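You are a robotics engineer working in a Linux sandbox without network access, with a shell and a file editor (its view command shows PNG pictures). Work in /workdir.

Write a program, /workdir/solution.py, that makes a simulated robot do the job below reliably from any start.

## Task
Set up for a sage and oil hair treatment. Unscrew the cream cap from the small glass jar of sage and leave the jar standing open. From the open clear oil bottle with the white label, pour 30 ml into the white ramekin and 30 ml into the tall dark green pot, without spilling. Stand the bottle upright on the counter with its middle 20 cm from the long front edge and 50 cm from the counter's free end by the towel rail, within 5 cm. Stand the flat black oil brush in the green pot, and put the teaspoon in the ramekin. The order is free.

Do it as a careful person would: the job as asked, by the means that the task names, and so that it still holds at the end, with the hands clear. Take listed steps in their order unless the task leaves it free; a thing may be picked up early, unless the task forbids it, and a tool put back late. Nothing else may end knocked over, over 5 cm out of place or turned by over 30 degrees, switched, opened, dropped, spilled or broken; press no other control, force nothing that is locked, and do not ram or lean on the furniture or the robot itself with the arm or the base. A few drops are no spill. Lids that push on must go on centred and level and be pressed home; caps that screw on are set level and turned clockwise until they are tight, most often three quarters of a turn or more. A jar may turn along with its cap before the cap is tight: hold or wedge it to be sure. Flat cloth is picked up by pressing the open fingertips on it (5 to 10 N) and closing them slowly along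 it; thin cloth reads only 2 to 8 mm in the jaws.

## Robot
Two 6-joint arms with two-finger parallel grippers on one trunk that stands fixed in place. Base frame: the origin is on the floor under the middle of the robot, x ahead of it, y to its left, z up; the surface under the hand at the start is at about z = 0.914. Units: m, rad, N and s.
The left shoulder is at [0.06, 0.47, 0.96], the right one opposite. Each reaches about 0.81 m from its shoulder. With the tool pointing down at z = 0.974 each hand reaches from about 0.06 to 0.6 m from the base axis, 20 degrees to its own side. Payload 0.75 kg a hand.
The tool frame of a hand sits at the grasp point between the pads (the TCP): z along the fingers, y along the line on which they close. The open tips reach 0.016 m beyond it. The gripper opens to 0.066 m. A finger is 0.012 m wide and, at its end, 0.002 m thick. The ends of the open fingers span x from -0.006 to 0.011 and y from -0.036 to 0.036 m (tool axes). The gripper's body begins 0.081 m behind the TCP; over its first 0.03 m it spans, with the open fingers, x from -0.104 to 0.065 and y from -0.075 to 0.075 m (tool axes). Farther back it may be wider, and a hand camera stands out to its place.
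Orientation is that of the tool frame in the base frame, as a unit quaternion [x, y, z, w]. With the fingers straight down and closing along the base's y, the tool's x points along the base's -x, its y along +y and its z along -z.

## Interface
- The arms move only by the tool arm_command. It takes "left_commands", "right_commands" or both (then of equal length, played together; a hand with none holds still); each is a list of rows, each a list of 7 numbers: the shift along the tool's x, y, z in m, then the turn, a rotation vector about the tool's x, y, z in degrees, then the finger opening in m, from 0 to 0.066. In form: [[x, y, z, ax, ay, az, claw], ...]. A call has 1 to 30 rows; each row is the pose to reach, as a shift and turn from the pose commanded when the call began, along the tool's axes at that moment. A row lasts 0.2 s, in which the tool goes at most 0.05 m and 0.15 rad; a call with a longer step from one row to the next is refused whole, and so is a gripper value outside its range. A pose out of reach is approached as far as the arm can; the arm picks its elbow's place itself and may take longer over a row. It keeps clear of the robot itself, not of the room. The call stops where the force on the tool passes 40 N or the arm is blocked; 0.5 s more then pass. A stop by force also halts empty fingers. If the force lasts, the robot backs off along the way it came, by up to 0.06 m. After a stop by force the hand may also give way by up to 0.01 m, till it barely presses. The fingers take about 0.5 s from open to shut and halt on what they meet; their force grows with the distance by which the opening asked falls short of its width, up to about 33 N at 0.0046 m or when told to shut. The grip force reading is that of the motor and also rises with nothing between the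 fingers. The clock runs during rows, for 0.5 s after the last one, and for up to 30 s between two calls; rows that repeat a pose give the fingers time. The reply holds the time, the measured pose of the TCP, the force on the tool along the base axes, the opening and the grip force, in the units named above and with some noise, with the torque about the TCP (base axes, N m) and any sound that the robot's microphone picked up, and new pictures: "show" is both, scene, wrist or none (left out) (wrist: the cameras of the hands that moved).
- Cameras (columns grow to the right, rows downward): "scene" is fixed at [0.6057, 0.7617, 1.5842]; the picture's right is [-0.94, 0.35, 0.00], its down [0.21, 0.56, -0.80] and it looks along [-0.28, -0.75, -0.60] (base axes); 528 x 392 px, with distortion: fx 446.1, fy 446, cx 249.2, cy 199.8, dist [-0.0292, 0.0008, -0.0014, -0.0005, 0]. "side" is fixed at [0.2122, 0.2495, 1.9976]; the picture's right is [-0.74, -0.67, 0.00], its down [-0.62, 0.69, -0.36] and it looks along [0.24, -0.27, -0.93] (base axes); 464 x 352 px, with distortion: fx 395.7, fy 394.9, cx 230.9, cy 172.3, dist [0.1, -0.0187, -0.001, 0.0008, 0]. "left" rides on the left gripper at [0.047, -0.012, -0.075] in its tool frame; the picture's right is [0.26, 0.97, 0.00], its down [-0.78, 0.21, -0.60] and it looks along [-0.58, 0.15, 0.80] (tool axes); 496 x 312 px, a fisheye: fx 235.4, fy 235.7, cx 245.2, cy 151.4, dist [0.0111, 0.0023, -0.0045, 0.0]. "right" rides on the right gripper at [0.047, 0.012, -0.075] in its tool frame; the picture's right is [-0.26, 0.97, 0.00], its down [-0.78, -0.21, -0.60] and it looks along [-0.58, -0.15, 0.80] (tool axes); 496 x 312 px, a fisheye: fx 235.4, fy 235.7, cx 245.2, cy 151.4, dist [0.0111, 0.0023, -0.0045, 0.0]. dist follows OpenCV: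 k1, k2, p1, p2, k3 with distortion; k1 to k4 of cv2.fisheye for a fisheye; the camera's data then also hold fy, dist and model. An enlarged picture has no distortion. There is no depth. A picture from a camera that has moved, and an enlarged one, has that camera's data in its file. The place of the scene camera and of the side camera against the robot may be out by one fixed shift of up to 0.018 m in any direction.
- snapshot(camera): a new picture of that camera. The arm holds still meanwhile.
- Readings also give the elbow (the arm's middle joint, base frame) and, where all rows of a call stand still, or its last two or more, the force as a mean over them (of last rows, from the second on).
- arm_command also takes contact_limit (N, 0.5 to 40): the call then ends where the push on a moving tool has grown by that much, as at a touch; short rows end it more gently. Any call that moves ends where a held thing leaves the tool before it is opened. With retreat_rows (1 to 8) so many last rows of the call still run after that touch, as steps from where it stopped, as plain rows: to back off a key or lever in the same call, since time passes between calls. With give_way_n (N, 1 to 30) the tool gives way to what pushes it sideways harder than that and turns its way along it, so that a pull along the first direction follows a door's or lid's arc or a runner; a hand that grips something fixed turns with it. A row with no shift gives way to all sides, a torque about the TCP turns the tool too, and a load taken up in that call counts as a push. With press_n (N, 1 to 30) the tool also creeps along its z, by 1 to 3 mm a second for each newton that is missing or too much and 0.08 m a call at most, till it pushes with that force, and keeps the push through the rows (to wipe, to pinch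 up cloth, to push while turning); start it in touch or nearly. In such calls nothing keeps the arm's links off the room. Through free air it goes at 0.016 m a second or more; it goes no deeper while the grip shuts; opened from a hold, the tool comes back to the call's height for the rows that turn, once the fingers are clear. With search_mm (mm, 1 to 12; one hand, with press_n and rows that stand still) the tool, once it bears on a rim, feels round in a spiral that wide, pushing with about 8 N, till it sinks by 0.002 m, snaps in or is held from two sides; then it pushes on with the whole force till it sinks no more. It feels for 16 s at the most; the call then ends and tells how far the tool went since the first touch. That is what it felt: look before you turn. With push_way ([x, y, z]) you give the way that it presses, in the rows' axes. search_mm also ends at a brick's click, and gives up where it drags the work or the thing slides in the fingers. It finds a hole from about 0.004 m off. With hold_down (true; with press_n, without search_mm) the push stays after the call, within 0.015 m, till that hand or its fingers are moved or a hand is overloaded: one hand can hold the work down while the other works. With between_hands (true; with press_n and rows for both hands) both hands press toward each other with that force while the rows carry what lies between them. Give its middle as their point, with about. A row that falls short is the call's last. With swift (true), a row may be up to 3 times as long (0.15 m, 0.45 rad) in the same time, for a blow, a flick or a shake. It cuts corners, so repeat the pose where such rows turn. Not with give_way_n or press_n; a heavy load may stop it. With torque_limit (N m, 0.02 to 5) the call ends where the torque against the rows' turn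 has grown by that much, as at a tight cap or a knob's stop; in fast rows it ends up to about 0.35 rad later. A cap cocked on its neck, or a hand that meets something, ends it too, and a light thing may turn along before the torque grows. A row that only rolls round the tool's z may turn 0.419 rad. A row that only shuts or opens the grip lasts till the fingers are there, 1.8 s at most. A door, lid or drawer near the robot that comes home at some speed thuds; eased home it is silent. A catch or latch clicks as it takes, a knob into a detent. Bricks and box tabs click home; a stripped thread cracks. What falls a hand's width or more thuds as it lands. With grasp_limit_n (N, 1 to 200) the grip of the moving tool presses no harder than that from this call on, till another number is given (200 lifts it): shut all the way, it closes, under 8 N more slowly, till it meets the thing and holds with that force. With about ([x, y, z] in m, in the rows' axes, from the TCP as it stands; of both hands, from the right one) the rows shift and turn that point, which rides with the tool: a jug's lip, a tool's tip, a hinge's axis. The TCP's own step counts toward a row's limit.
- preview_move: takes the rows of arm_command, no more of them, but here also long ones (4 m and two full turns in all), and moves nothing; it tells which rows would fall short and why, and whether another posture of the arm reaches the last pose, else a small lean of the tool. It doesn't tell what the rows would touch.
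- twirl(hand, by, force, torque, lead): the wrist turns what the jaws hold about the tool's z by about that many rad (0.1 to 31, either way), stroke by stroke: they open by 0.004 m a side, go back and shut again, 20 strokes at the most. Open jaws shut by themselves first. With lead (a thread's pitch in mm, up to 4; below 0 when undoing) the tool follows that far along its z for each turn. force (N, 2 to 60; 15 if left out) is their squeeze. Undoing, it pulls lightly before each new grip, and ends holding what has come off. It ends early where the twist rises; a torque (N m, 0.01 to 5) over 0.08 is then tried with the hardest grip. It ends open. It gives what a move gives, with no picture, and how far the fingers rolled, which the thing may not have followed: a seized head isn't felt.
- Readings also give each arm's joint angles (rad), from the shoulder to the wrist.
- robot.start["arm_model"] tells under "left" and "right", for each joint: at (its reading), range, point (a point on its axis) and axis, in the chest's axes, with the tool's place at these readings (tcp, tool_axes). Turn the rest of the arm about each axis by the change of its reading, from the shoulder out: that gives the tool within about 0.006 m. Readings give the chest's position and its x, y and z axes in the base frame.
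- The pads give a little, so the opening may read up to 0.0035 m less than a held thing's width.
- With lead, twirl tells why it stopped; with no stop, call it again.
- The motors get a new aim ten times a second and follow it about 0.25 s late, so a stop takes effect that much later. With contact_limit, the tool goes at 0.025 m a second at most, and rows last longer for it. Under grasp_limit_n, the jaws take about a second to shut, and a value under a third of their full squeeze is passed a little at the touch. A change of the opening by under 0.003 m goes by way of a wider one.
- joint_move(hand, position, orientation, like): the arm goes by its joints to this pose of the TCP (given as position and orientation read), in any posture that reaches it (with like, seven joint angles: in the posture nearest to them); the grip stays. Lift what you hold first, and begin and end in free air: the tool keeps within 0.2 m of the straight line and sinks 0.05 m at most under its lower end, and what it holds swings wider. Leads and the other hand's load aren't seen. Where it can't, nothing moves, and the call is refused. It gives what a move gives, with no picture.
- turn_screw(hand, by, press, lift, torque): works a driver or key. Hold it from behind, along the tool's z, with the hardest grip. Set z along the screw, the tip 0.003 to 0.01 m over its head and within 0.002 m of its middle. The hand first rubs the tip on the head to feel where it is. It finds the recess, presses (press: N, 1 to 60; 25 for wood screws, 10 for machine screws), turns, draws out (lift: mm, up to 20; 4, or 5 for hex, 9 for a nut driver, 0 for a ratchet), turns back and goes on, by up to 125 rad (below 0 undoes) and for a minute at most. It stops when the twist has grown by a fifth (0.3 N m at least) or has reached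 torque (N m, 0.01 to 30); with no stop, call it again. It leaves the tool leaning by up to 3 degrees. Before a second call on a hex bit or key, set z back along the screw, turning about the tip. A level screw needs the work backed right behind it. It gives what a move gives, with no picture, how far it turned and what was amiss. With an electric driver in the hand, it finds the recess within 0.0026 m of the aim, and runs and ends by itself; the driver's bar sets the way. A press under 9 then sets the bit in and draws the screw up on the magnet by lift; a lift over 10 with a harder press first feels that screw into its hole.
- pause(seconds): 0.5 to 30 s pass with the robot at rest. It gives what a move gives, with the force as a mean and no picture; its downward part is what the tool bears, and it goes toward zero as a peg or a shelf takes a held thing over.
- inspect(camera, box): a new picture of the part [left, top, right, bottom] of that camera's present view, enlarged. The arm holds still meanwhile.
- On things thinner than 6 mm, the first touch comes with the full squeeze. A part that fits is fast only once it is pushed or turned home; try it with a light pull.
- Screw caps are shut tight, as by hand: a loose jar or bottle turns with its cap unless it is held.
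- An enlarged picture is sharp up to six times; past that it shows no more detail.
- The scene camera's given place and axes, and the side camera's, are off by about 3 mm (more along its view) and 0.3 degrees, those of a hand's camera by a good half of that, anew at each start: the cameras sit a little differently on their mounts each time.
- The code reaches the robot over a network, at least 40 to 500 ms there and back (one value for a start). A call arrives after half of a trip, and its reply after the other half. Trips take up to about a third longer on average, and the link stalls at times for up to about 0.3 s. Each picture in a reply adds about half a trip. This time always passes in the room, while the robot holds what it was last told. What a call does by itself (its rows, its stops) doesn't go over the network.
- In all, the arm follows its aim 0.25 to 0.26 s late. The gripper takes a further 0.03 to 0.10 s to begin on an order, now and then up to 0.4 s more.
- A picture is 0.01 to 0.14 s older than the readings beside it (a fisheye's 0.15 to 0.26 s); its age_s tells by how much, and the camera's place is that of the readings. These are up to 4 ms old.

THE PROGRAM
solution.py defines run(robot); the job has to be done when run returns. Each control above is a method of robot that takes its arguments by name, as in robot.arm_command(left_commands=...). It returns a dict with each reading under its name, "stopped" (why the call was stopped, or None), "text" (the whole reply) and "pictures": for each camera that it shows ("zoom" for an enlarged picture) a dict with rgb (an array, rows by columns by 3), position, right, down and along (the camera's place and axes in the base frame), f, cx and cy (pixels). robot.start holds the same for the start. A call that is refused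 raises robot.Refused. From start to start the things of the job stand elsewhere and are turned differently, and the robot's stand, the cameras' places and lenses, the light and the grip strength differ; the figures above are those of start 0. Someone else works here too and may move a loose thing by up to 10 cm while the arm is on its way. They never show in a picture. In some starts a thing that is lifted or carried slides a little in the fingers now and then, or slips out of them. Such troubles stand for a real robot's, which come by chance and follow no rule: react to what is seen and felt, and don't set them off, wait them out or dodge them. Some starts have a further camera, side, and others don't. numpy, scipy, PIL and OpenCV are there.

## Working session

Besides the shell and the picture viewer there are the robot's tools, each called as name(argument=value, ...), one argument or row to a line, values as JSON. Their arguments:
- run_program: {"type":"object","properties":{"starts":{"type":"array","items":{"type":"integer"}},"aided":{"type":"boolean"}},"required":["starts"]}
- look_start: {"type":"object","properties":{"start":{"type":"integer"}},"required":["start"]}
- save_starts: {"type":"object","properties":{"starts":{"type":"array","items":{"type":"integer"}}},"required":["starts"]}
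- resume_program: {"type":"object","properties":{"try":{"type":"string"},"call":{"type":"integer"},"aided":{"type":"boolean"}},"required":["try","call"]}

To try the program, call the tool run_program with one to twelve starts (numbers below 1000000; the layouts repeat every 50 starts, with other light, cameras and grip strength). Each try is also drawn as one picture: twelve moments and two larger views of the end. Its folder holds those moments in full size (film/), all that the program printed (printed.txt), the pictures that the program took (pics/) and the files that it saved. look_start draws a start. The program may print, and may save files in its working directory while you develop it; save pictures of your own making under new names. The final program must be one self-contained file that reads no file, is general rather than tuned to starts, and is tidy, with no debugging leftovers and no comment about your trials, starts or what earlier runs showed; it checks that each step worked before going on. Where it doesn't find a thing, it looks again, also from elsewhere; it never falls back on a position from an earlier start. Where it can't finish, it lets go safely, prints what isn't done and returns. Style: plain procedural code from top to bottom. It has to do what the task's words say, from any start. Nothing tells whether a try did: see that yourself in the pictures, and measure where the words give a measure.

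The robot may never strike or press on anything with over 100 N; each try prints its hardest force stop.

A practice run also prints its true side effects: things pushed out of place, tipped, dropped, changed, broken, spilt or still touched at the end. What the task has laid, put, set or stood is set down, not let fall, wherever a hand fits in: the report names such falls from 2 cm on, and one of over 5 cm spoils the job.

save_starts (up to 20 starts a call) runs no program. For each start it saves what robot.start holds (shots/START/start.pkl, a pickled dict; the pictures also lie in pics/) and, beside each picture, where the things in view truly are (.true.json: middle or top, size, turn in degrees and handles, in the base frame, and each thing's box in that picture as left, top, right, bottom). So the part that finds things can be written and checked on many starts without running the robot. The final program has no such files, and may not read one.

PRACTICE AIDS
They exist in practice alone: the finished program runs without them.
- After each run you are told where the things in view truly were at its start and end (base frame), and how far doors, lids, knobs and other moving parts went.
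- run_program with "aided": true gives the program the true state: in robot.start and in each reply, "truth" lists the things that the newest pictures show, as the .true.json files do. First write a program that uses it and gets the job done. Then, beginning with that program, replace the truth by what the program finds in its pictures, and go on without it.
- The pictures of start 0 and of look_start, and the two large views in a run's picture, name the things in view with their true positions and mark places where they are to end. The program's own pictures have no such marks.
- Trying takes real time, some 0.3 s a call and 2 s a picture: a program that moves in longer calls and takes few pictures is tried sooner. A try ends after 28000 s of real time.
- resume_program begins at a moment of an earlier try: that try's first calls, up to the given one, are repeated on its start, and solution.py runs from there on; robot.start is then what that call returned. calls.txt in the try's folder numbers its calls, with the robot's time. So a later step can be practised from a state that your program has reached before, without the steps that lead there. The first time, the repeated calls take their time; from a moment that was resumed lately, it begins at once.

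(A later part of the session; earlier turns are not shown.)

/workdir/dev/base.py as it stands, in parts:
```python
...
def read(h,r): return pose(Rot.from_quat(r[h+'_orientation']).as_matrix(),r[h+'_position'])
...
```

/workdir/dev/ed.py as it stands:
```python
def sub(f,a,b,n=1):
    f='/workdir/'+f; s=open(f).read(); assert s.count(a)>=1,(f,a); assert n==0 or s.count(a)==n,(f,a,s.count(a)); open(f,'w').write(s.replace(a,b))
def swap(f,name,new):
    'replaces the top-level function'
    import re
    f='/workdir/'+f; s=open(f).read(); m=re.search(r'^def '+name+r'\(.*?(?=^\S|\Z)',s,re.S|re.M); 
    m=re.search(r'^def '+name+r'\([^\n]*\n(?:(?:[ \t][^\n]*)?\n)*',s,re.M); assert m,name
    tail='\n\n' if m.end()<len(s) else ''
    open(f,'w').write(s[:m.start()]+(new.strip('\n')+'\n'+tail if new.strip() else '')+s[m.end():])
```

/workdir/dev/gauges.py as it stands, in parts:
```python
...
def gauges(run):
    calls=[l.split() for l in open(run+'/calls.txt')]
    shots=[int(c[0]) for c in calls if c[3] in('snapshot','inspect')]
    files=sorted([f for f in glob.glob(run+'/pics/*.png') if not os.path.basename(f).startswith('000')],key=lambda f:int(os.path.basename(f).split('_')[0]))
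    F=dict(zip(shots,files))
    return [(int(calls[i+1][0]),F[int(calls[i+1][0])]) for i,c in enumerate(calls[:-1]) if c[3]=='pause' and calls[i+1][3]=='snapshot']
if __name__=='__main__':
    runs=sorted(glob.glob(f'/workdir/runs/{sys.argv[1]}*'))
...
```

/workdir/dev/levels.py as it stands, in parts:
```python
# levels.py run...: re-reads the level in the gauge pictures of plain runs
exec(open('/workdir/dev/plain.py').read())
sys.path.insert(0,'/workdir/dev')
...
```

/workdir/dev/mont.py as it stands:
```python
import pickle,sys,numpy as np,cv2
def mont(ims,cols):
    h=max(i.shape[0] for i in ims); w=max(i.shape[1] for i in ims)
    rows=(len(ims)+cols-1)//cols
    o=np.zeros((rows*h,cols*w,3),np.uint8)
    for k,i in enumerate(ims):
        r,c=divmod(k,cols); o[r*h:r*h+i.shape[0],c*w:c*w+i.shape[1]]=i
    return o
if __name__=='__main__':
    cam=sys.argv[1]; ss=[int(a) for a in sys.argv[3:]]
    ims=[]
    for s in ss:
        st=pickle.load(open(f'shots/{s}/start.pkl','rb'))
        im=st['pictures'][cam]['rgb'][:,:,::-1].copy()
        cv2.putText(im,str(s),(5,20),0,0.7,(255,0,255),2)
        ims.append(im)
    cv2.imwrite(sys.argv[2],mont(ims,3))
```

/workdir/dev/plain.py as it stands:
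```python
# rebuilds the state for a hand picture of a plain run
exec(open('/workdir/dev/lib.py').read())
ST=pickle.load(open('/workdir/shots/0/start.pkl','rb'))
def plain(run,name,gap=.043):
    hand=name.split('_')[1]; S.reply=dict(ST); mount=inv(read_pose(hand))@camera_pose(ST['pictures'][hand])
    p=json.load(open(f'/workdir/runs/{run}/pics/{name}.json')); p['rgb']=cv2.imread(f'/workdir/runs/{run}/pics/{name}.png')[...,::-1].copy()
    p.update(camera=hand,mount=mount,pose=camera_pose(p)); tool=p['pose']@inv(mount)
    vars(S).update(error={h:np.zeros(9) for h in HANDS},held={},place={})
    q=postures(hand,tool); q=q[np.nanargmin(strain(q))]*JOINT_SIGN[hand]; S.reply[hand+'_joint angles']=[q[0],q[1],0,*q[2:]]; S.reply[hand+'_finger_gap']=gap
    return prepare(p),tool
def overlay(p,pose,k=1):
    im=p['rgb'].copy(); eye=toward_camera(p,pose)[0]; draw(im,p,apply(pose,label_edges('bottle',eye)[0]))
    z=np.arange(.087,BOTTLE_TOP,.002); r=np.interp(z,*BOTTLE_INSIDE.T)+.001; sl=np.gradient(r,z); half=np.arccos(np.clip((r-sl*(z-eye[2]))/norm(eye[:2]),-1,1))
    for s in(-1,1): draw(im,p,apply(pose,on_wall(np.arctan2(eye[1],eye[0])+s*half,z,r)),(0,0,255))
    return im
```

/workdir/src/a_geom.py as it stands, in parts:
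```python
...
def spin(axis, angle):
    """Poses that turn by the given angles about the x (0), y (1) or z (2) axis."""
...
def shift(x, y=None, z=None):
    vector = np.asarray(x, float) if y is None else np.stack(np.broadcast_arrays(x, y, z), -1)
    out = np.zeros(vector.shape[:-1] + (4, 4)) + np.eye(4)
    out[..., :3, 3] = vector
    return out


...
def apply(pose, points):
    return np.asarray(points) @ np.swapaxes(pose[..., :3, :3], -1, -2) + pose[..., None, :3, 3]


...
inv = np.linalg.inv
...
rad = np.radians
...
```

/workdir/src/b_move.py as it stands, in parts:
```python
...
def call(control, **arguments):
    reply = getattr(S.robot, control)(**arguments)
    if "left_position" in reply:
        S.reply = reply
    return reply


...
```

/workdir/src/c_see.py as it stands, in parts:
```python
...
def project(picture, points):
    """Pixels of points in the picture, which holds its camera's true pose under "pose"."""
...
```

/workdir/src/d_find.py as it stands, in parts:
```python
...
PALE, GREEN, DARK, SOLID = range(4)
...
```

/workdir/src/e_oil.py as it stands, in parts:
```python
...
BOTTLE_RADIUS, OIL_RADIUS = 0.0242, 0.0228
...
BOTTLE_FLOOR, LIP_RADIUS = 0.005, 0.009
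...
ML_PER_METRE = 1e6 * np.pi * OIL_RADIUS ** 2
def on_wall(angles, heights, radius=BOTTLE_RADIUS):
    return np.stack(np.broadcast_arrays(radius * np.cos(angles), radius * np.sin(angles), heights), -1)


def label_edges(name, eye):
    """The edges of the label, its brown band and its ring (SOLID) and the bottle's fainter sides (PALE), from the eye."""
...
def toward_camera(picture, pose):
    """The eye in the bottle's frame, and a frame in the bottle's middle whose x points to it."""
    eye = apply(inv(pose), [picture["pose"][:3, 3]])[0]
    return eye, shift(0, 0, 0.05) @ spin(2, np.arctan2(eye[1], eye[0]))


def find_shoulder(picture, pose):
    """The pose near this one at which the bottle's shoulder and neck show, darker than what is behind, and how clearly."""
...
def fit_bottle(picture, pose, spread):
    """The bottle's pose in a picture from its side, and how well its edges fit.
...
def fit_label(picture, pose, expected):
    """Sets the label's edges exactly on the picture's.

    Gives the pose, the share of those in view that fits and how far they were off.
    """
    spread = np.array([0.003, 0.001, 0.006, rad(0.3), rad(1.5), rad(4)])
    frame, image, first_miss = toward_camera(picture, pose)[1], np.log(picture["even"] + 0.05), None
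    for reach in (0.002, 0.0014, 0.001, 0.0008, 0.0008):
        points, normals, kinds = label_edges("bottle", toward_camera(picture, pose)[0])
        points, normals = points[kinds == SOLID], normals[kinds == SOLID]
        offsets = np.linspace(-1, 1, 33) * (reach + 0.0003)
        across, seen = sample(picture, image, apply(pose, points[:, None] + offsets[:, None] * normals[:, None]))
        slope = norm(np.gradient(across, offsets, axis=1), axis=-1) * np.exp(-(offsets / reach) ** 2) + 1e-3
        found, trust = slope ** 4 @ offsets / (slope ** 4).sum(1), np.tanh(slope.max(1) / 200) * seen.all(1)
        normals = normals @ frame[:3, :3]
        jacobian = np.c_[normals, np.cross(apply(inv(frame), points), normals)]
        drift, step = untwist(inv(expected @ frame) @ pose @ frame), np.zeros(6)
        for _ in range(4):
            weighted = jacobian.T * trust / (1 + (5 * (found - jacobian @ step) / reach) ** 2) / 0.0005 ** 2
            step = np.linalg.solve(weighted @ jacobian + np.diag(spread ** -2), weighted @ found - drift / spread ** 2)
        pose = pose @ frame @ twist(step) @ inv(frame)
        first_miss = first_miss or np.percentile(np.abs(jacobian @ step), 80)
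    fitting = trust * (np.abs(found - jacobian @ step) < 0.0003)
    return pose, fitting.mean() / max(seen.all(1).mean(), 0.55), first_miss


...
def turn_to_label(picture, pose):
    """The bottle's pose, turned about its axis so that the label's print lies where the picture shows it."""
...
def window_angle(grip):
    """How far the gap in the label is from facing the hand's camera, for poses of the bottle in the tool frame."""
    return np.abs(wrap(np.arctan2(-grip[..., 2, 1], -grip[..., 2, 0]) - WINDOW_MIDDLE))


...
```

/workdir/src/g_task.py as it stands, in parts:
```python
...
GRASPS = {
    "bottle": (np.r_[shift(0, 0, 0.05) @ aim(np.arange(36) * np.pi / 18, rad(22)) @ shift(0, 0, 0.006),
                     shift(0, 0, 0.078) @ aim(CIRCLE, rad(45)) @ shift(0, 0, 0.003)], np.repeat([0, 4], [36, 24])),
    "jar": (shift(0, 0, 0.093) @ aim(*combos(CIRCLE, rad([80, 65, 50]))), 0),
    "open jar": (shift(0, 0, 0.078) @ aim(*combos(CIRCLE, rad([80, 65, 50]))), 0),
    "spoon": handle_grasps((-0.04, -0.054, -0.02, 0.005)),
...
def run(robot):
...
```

View /workdir/v/a.png

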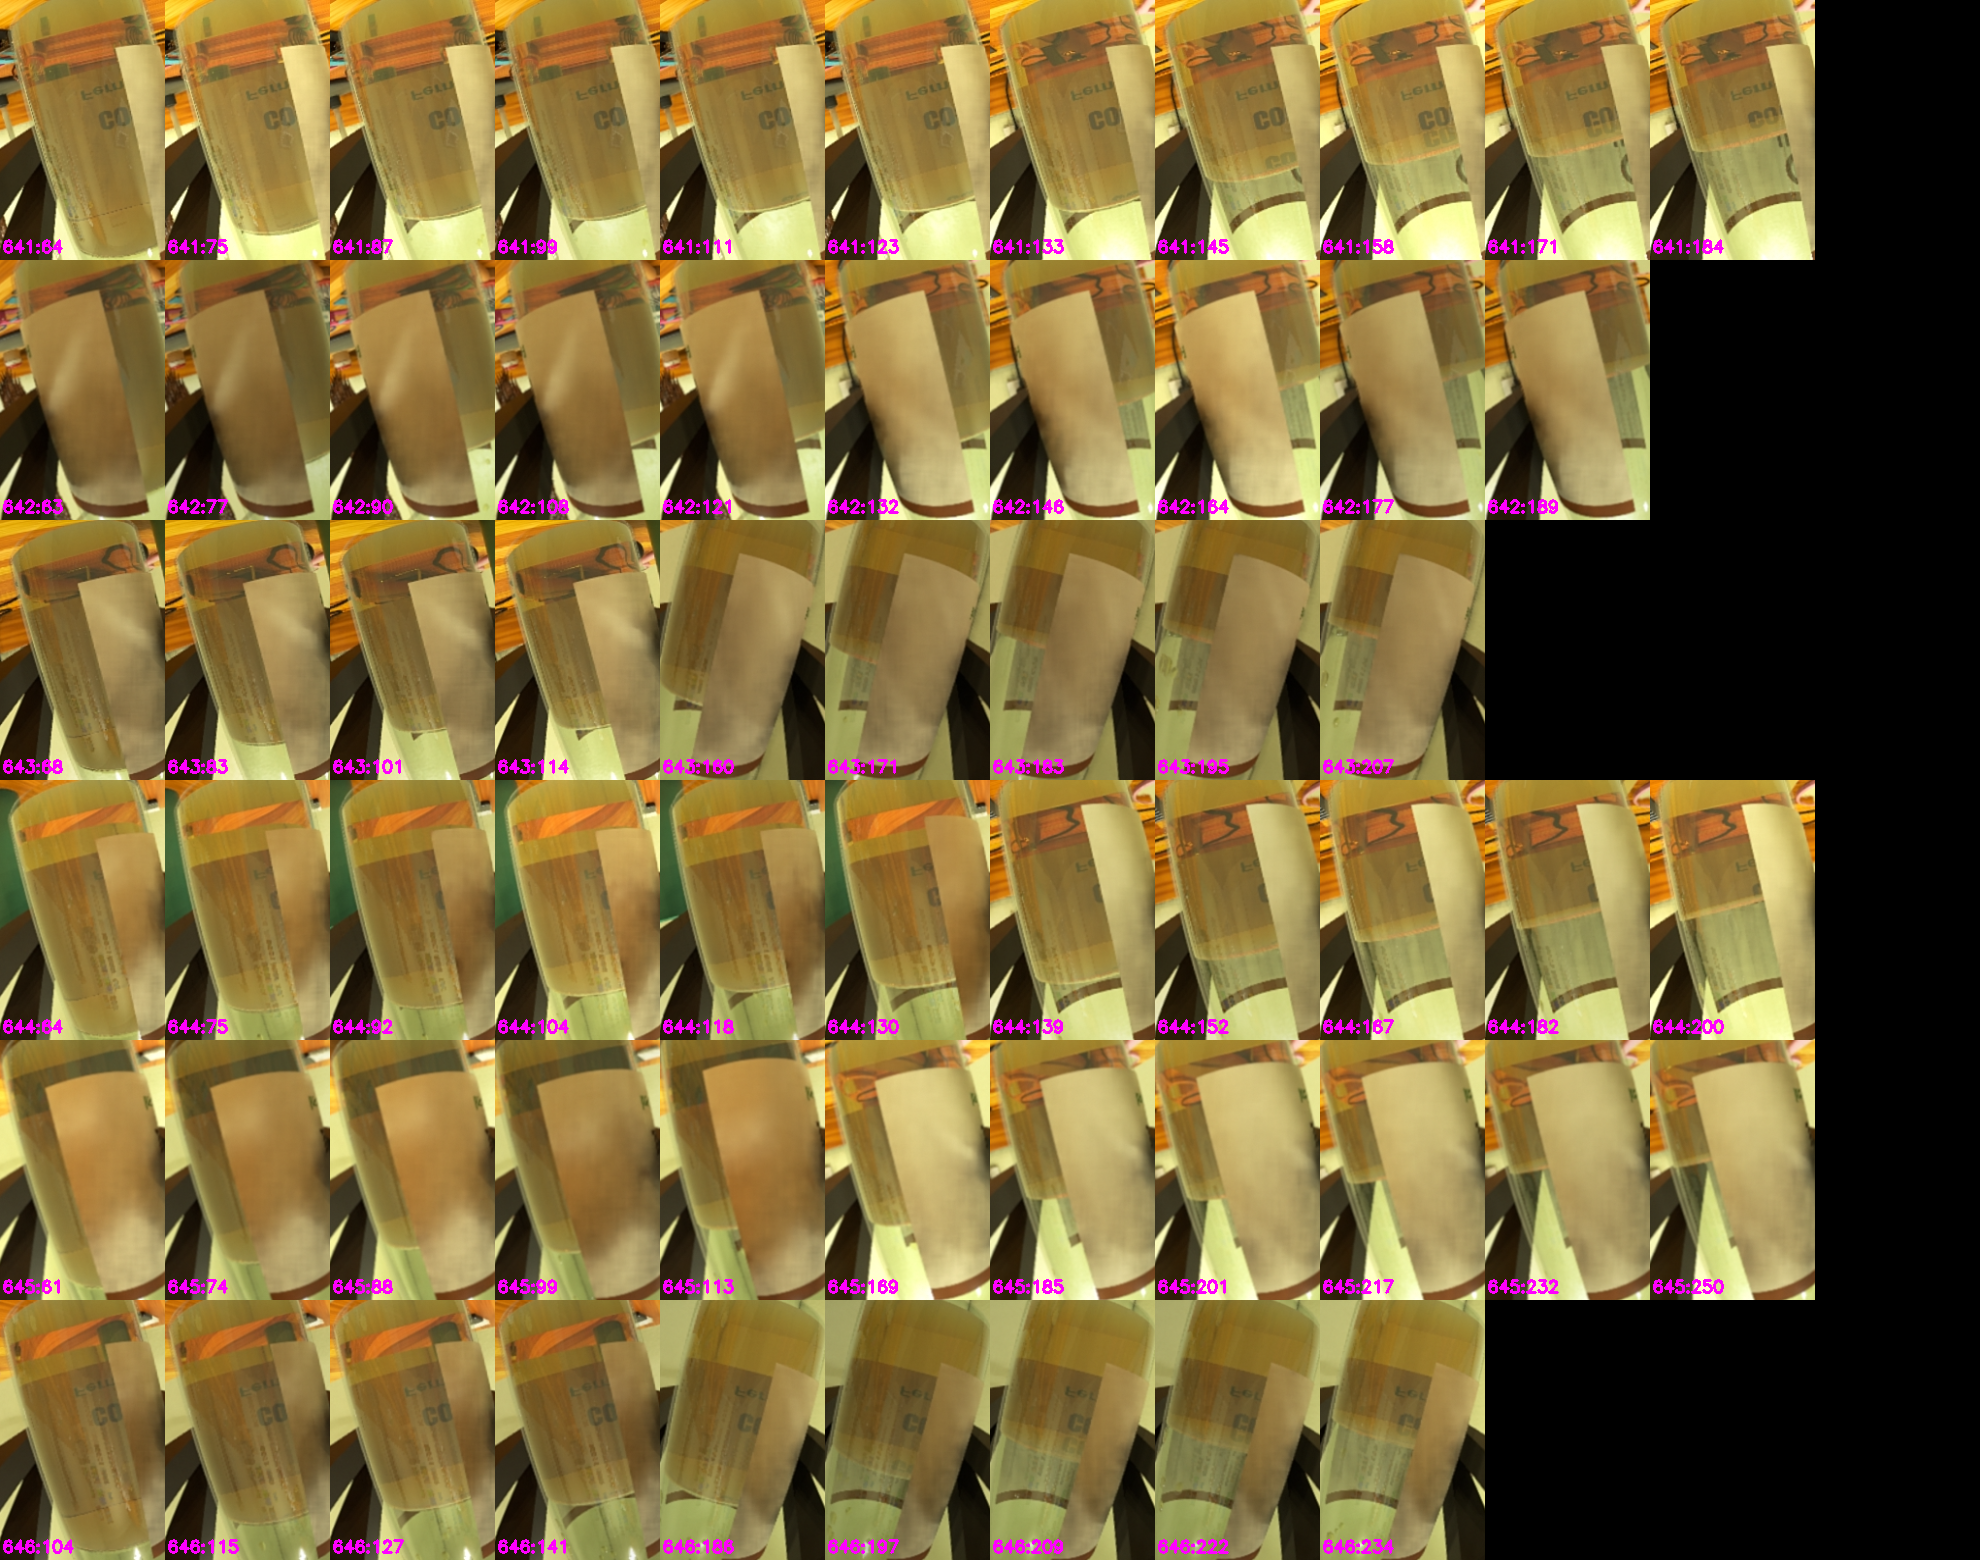

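```bash
cd /workdir && python3 - <<'E'
exec(open('/workdir/dev/ed.py').read())
sub('src/e_oil.py','''        points, normals = points[kinds == SOLID], normals[kinds == SOLID]
        offsets = np.linspace(-1, 1, 33)''','''        points, normals = points[kinds == SOLID], normals[kinds == SOLID]
        if not len(points):
            return pose, 0.0, np.inf
        offsets = np.linspace(-1, 1, 33)''')
E
timeout 300 python3 dev/levels.py '036*637' '036*638' '036*645'
```

```text
036_start637 69:120.5(q0.99,+0.0) 84:101.4(q0.94,+19.1) 96:95.6(q0.96,+5.7) 109:89.6(q0.95,+6.1) 119:89.7(q0.94,-0.2) 132:73.9(q0.96,+15.9) 144:66.8(q0.96,+7.0) 158:62.1(q0.96,+4.7) 171:55.0(q0.96,+7.0)
036_start638 63:123.4(q0.90,+0.0) 75:104.9(q0.90,+18.5) 88:96.6(q0.86,+8.3) 101:94.1(q0.85,+2.5) 112:94.3(q0.90,-0.2) 125:92.2(q0.87,+2.1) 135:92.0(q0.96,+0.2) 151:79.1(q0.90,+12.9) 165:70.1(q0.86,+9.0) 181:64.3(q0.88,+5.7) 197:60.9(q0.93,+3.4) 214:40.5(q0.88,+20.4) 307:nan(q0.87,+nan) 324:nan(q0.85,+nan)
036_start645 61:121.1(q0.99,+0.0) 74:106.3(q0.93,+14.9) 88:97.6(q0.93,+8.7) 99:97.4(q0.96,+0.2) 113:87.8(q0.80,+9.6) 169:85.3(q0.97,+2.5) 185:72.1(q0.96,+13.2) 201:72.2(q0.97,-0.2) 217:63.9(q0.95,+8.3) 232:59.8(q0.95,+4.1) 250:56.7(q0.95,+3.1)
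```

View /workdir/v/a.png

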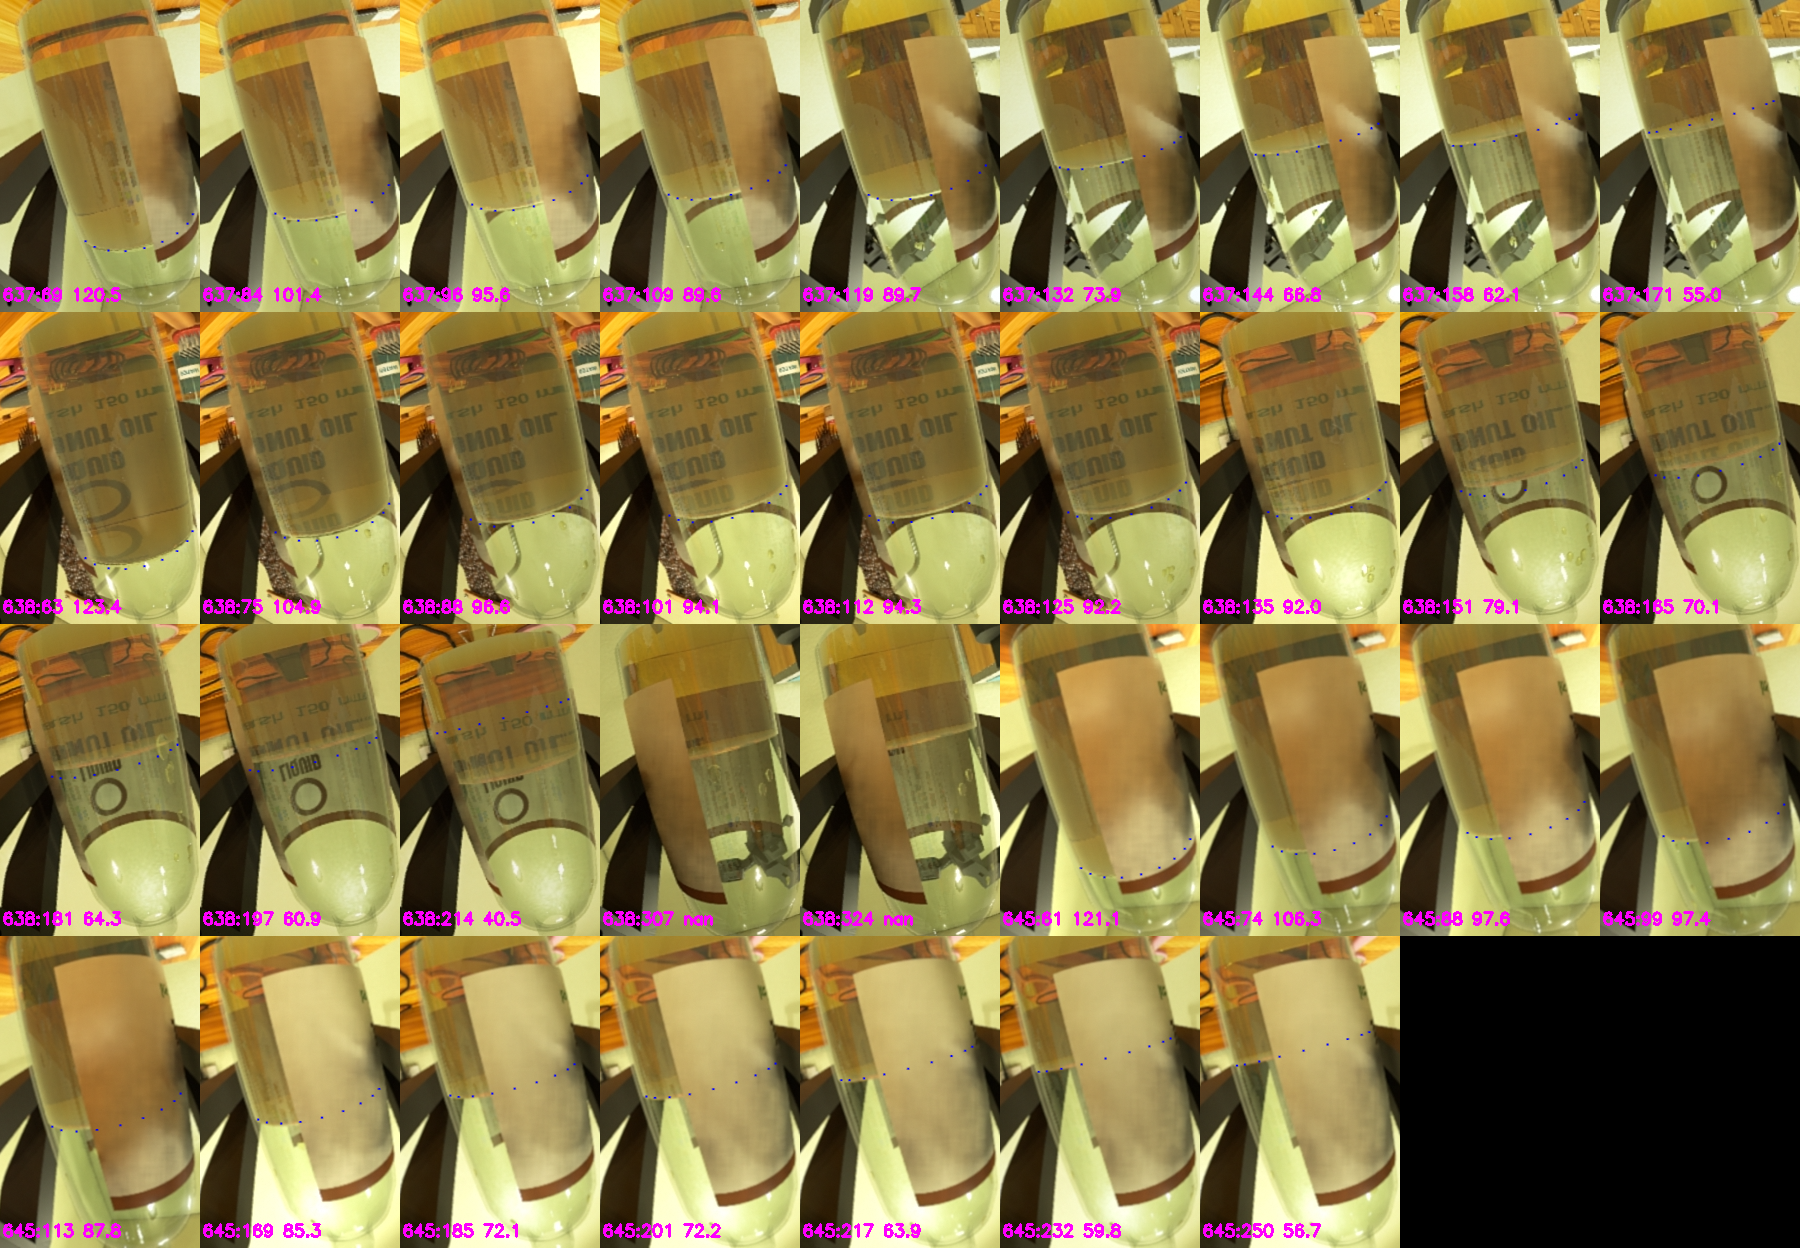

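```bash
cd /workdir && cat > dev/lz.py <<'E'
# lz.py run call... : zoomed gauge pictures with a ml scale
exec(open('/workdir/dev/plain.py').read())
sys.path.insert(0,'/workdir/dev')
from gauges import gauges
from mont import mont
import os
def fitted(run,f):
    name=os.path.basename(f)[:-4]; p,tool=plain(run,name); g0=inv(GRASPS['bottle'][0][0]); best=[]
    for dz in(0,-.006,.006):
      for sw in (0,-8,8):
        s=turn_to_label(p,tool@spin(1,rad(sw))@g0@shift(0,0,dz)); s=fit_bottle(p,s,[.003,.001,.005,rad(1),rad(2.5),rad(4)])[0]; s=turn_to_label(p,s)
        s=fit_bottle(p,s,[.003,.001,.005,rad(1),rad(2.5),rad(4)])[0]
        best.append(fit_label(p,s,s)[:2])
    pose,q=max(best,key=lambda t:t[1]+.3*find_shoulder(p,t[0])[1]); return p,tool,pose,q
if __name__=='__main__':
  ims=[]
  for a in sys.argv[1:]:
    r,ns=a.split(':'); run=os.path.basename(glob.glob(f'/workdir/runs/{r}')[0]); G=dict(gauges('/workdir/runs/'+run))
    for n in ns.split(','):
        p,tool,pose,q=fitted(run,G[int(n)]); k=3
        im=cv2.resize(p['rgb'],None,fx=k,fy=k,interpolation=cv2.INTER_CUBIC)
        face=np.arctan2(*toward_camera(p,pose)[0][1::-1]); an=face+rad(np.arange(-60,61,4.)); 
        foot=apply(pose,on_wall(an,0.,OIL_RADIUS))
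        for ml in range(50,130,10):
            P=apply(pose,on_wall(an,BOTTLE_FLOOR+ml/ML_PER_METRE+(pose[2,3]-foot[:,2])/pose[2,2],OIL_RADIUS)); px=project(p,P); px=px[0] if isinstance(px,tuple) else px
            for u in px[::3]: cv2.circle(im,tuple(((u+.5)*k-.5).astype(int).tolist()),1,(0,0,255),-1)
            cv2.putText(im,str(ml),tuple(((px[0]+.5)*k).astype(int).tolist()),0,.5,(0,0,255),1)
        px=project(p,apply(pose,label_edges('bottle',toward_camera(p,pose)[0])[0])); px=px[0] if isinstance(px,tuple) else px
        for u in px: cv2.circle(im,tuple(((u+.5)*k-.5).astype(int).tolist()),1,(255,0,0),-1)
        w=im.shape[1]; im=im[:,w//2-k*(115 if 'right' in G[int(n)] else 85):][:,:200*k,::-1].copy()
        cv2.putText(im,f'{run[-3:]}:{n} q{q:.2f} win{np.degrees(window_angle(inv(tool)@pose)):.0f}',(2,920),0,.8,(255,0,255),2); ims.append(im)
  cv2.imwrite('/workdir/v/a.png',mont(ims,3))
E
grep -n "^def project" -A12 src/*.py | head -30; timeout 300 python3 dev/lz.py '036*637:158,171' '036*638:135,197,307,324'
```

```text
src/c_see.py:15:def project(picture, points):
src/c_see.py-16-    """Pixels of points in the picture, which holds its camera's true pose under "pose"."""
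src/c_see.py-17-    local = (np.asarray(points) - picture["pose"][:3, 3]) @ picture["pose"][:3, :3]
src/c_see.py-18-    x, y, z = local[..., 0], local[..., 1], local[..., 2]
src/c_see.py-19-    k = picture.get("dist")
src/c_see.py-20-    if picture.get("model") == "fisheye":
src/c_see.py-21-        off_axis = np.hypot(x, y) + 1e-12
src/c_see.py-22-        angle = np.minimum(np.arctan2(off_axis, z), 1.6)
src/c_see.py-23-        scale = angle * np.polyval([k[3], k[2], k[1], k[0], 1], angle ** 2) / off_axis
src/c_see.py-24-        x, y = x * scale, y * scale
src/c_see.py-25-    else:
src/c_see.py-26-        x, y = x / np.maximum(z, 1e-3), y / np.maximum(z, 1e-3)
src/c_see.py-27-        if k is not None:
```

View /workdir/v/a.png

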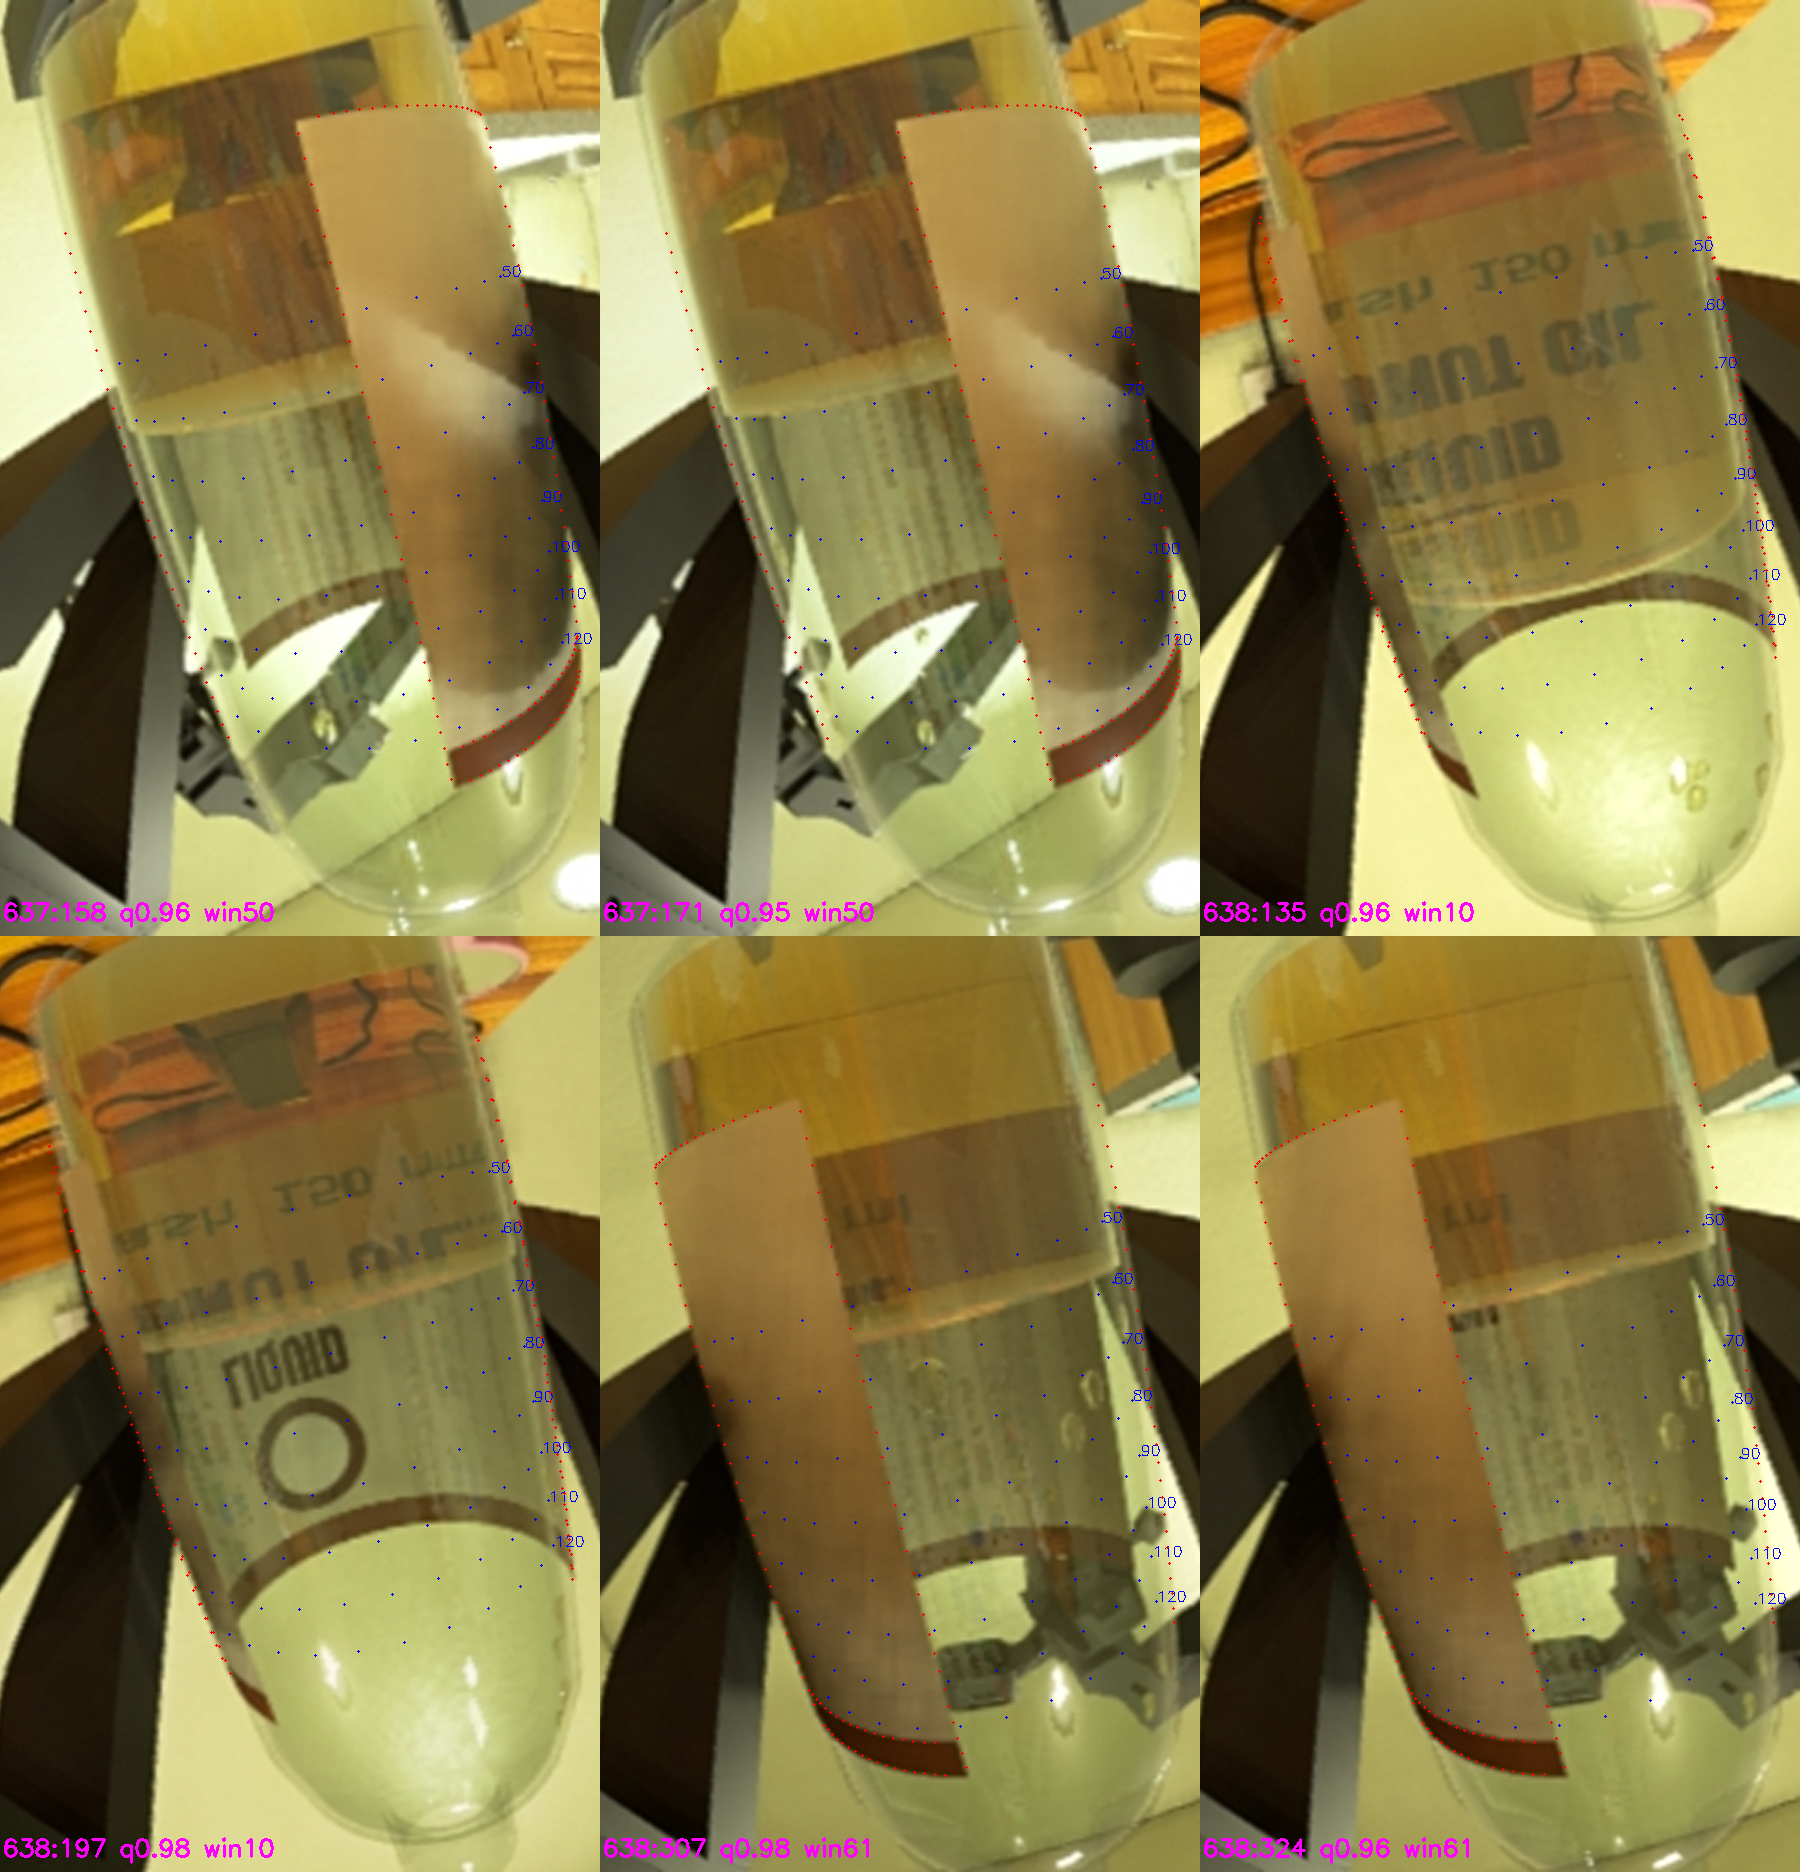

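```bash
cd /workdir && sed -n 74,116p runs/036_start645/calls.txt | tr '\n' ';'; echo; cat dev/mklev.py; cat dev/lv15.py; ls -la dev/lev.pkl; grep -n "def roll_to" -A22 src/b_move.py; timeout 300 python3 dev/lz.py '036*645:61,88,99,113,169,250'
```

```text
74 132.3 s snapshot;75 133.9 s arm_command;76 134.7 s arm_command;77 135.6 s arm_command;78 135.7 s snapshot;79 136.0 s inspect;80 136.2 s inspect;81 139.6 s arm_command;82 141.6 s arm_command;83 144.4 s pause;84 147.8 s arm_command;85 149.4 s arm_command;86 150.3 s arm_command;87 152.9 s pause;88 153.1 s snapshot;89 154.6 s arm_command;90 155.5 s arm_command;91 155.6 s snapshot;92 156.0 s inspect;93 156.2 s inspect;94 159.7 s arm_command;95 163.1 s arm_command;96 164.8 s arm_command;97 165.6 s arm_command;98 168.3 s pause;99 168.4 s snapshot;100 170.2 s arm_command;101 171.2 s arm_command;102 172.1 s arm_command;103 172.9 s arm_command;104 173.0 s snapshot;105 173.5 s inspect;106 173.7 s inspect;107 177.3 s arm_command;108 179.5 s arm_command;109 181.9 s pause;110 185.4 s arm_command;111 186.9 s arm_command;112 189.5 s pause;113 189.6 s snapshot;114 190.5 s snapshot;115 190.7 s snapshot;116 195.9 s arm_command;
exec(open('/workdir/dev/lib.py').read())
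import re
out=[]
for run in sorted(os.listdir('/workdir/runs')):
    if run[:3]<'012' or not os.path.exists(f'/workdir/runs/{run}/log.pkl'): continue
    if 'LEVEL' not in open(f'/workdir/runs/{run}/trace.txt').read(): continue
    d=load(run)
    for l in open(f'/workdir/runs/{run}/trace.txt'):
        m=re.match(r'\[\d+ p(\d+) t\d+\] LEVEL (\S+) (\S+) (\S+) window (\S+)',l)
        if not m: continue
        i=int(m[1]); p=restore(d,i); h=p['camera']
        if h not in HANDS or i+1>=len(d['pics']) or h not in d['pics'][i+1]['S']['held']: continue
        pose=tool_pose(h)@lean_of(d,i,h)
        out.append(dict(run=run,i=i,old=eval(m[2]),low=float(m[3]),high=float(m[4]),win=float(m[5]),pose=pose,p={k:(v.astype(np.float16) if k=='even' else v) for k,v in p.items() if k in('even','pose','f','fy','cx','cy','dist','model')}))
pickle.dump(out,open('/workdir/dev/lev.pkl','wb')); print(len(out))
exec(open('/workdir/dev/lv13.py').read().split("if __name__")[0])
R={}
for g in G:
    p,pose=setup(g); grip=S.held[p['camera']][1]
    R.setdefault(g['run'],[]).append((fit_label(p,pose,pose)[1],apply(inv(grip),[HAND_CAMERA])[0,2]*1e3))
for r,v in R.items():
    v=np.array(v); print(r,'q',(v[:,0]*100).round().astype(int).tolist(),'cam',v[:,1].round().astype(int).tolist())
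-rw-r--r-- 1 agent agent 267583296 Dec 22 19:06 dev/lev.pkl
151:def roll_to(hand, angle, speed=35):
152-    """Turns the last joint alone to this reading, at so many degrees a second."""
153-    for _ in range(3):
154-        here = joints(hand)
155-        steps = np.linspace(0, angle - here[5], int(abs(angle - here[5]) / rad(speed) / 0.2) + 2)[1:]
156-        done = follow(hand, list(here + np.outer(steps, np.eye(6)[5])))
157-        check_grip(hand)
158-        if done:
159-            return
160-
161-
162-def fingers(hand, claw):
163-    for _ in range(3):
164-        if send(hand, [S.command[hand]] * 2, claw):
165-            break
166-    return S.reply[hand + "_finger_gap"]
167-
168-
169-def by_neck(grips):
170-    return (inv(grips) @ PADS)[..., 2, 3] > NECK - 0.015
171-
172-
173-def check_grip(hand):
```

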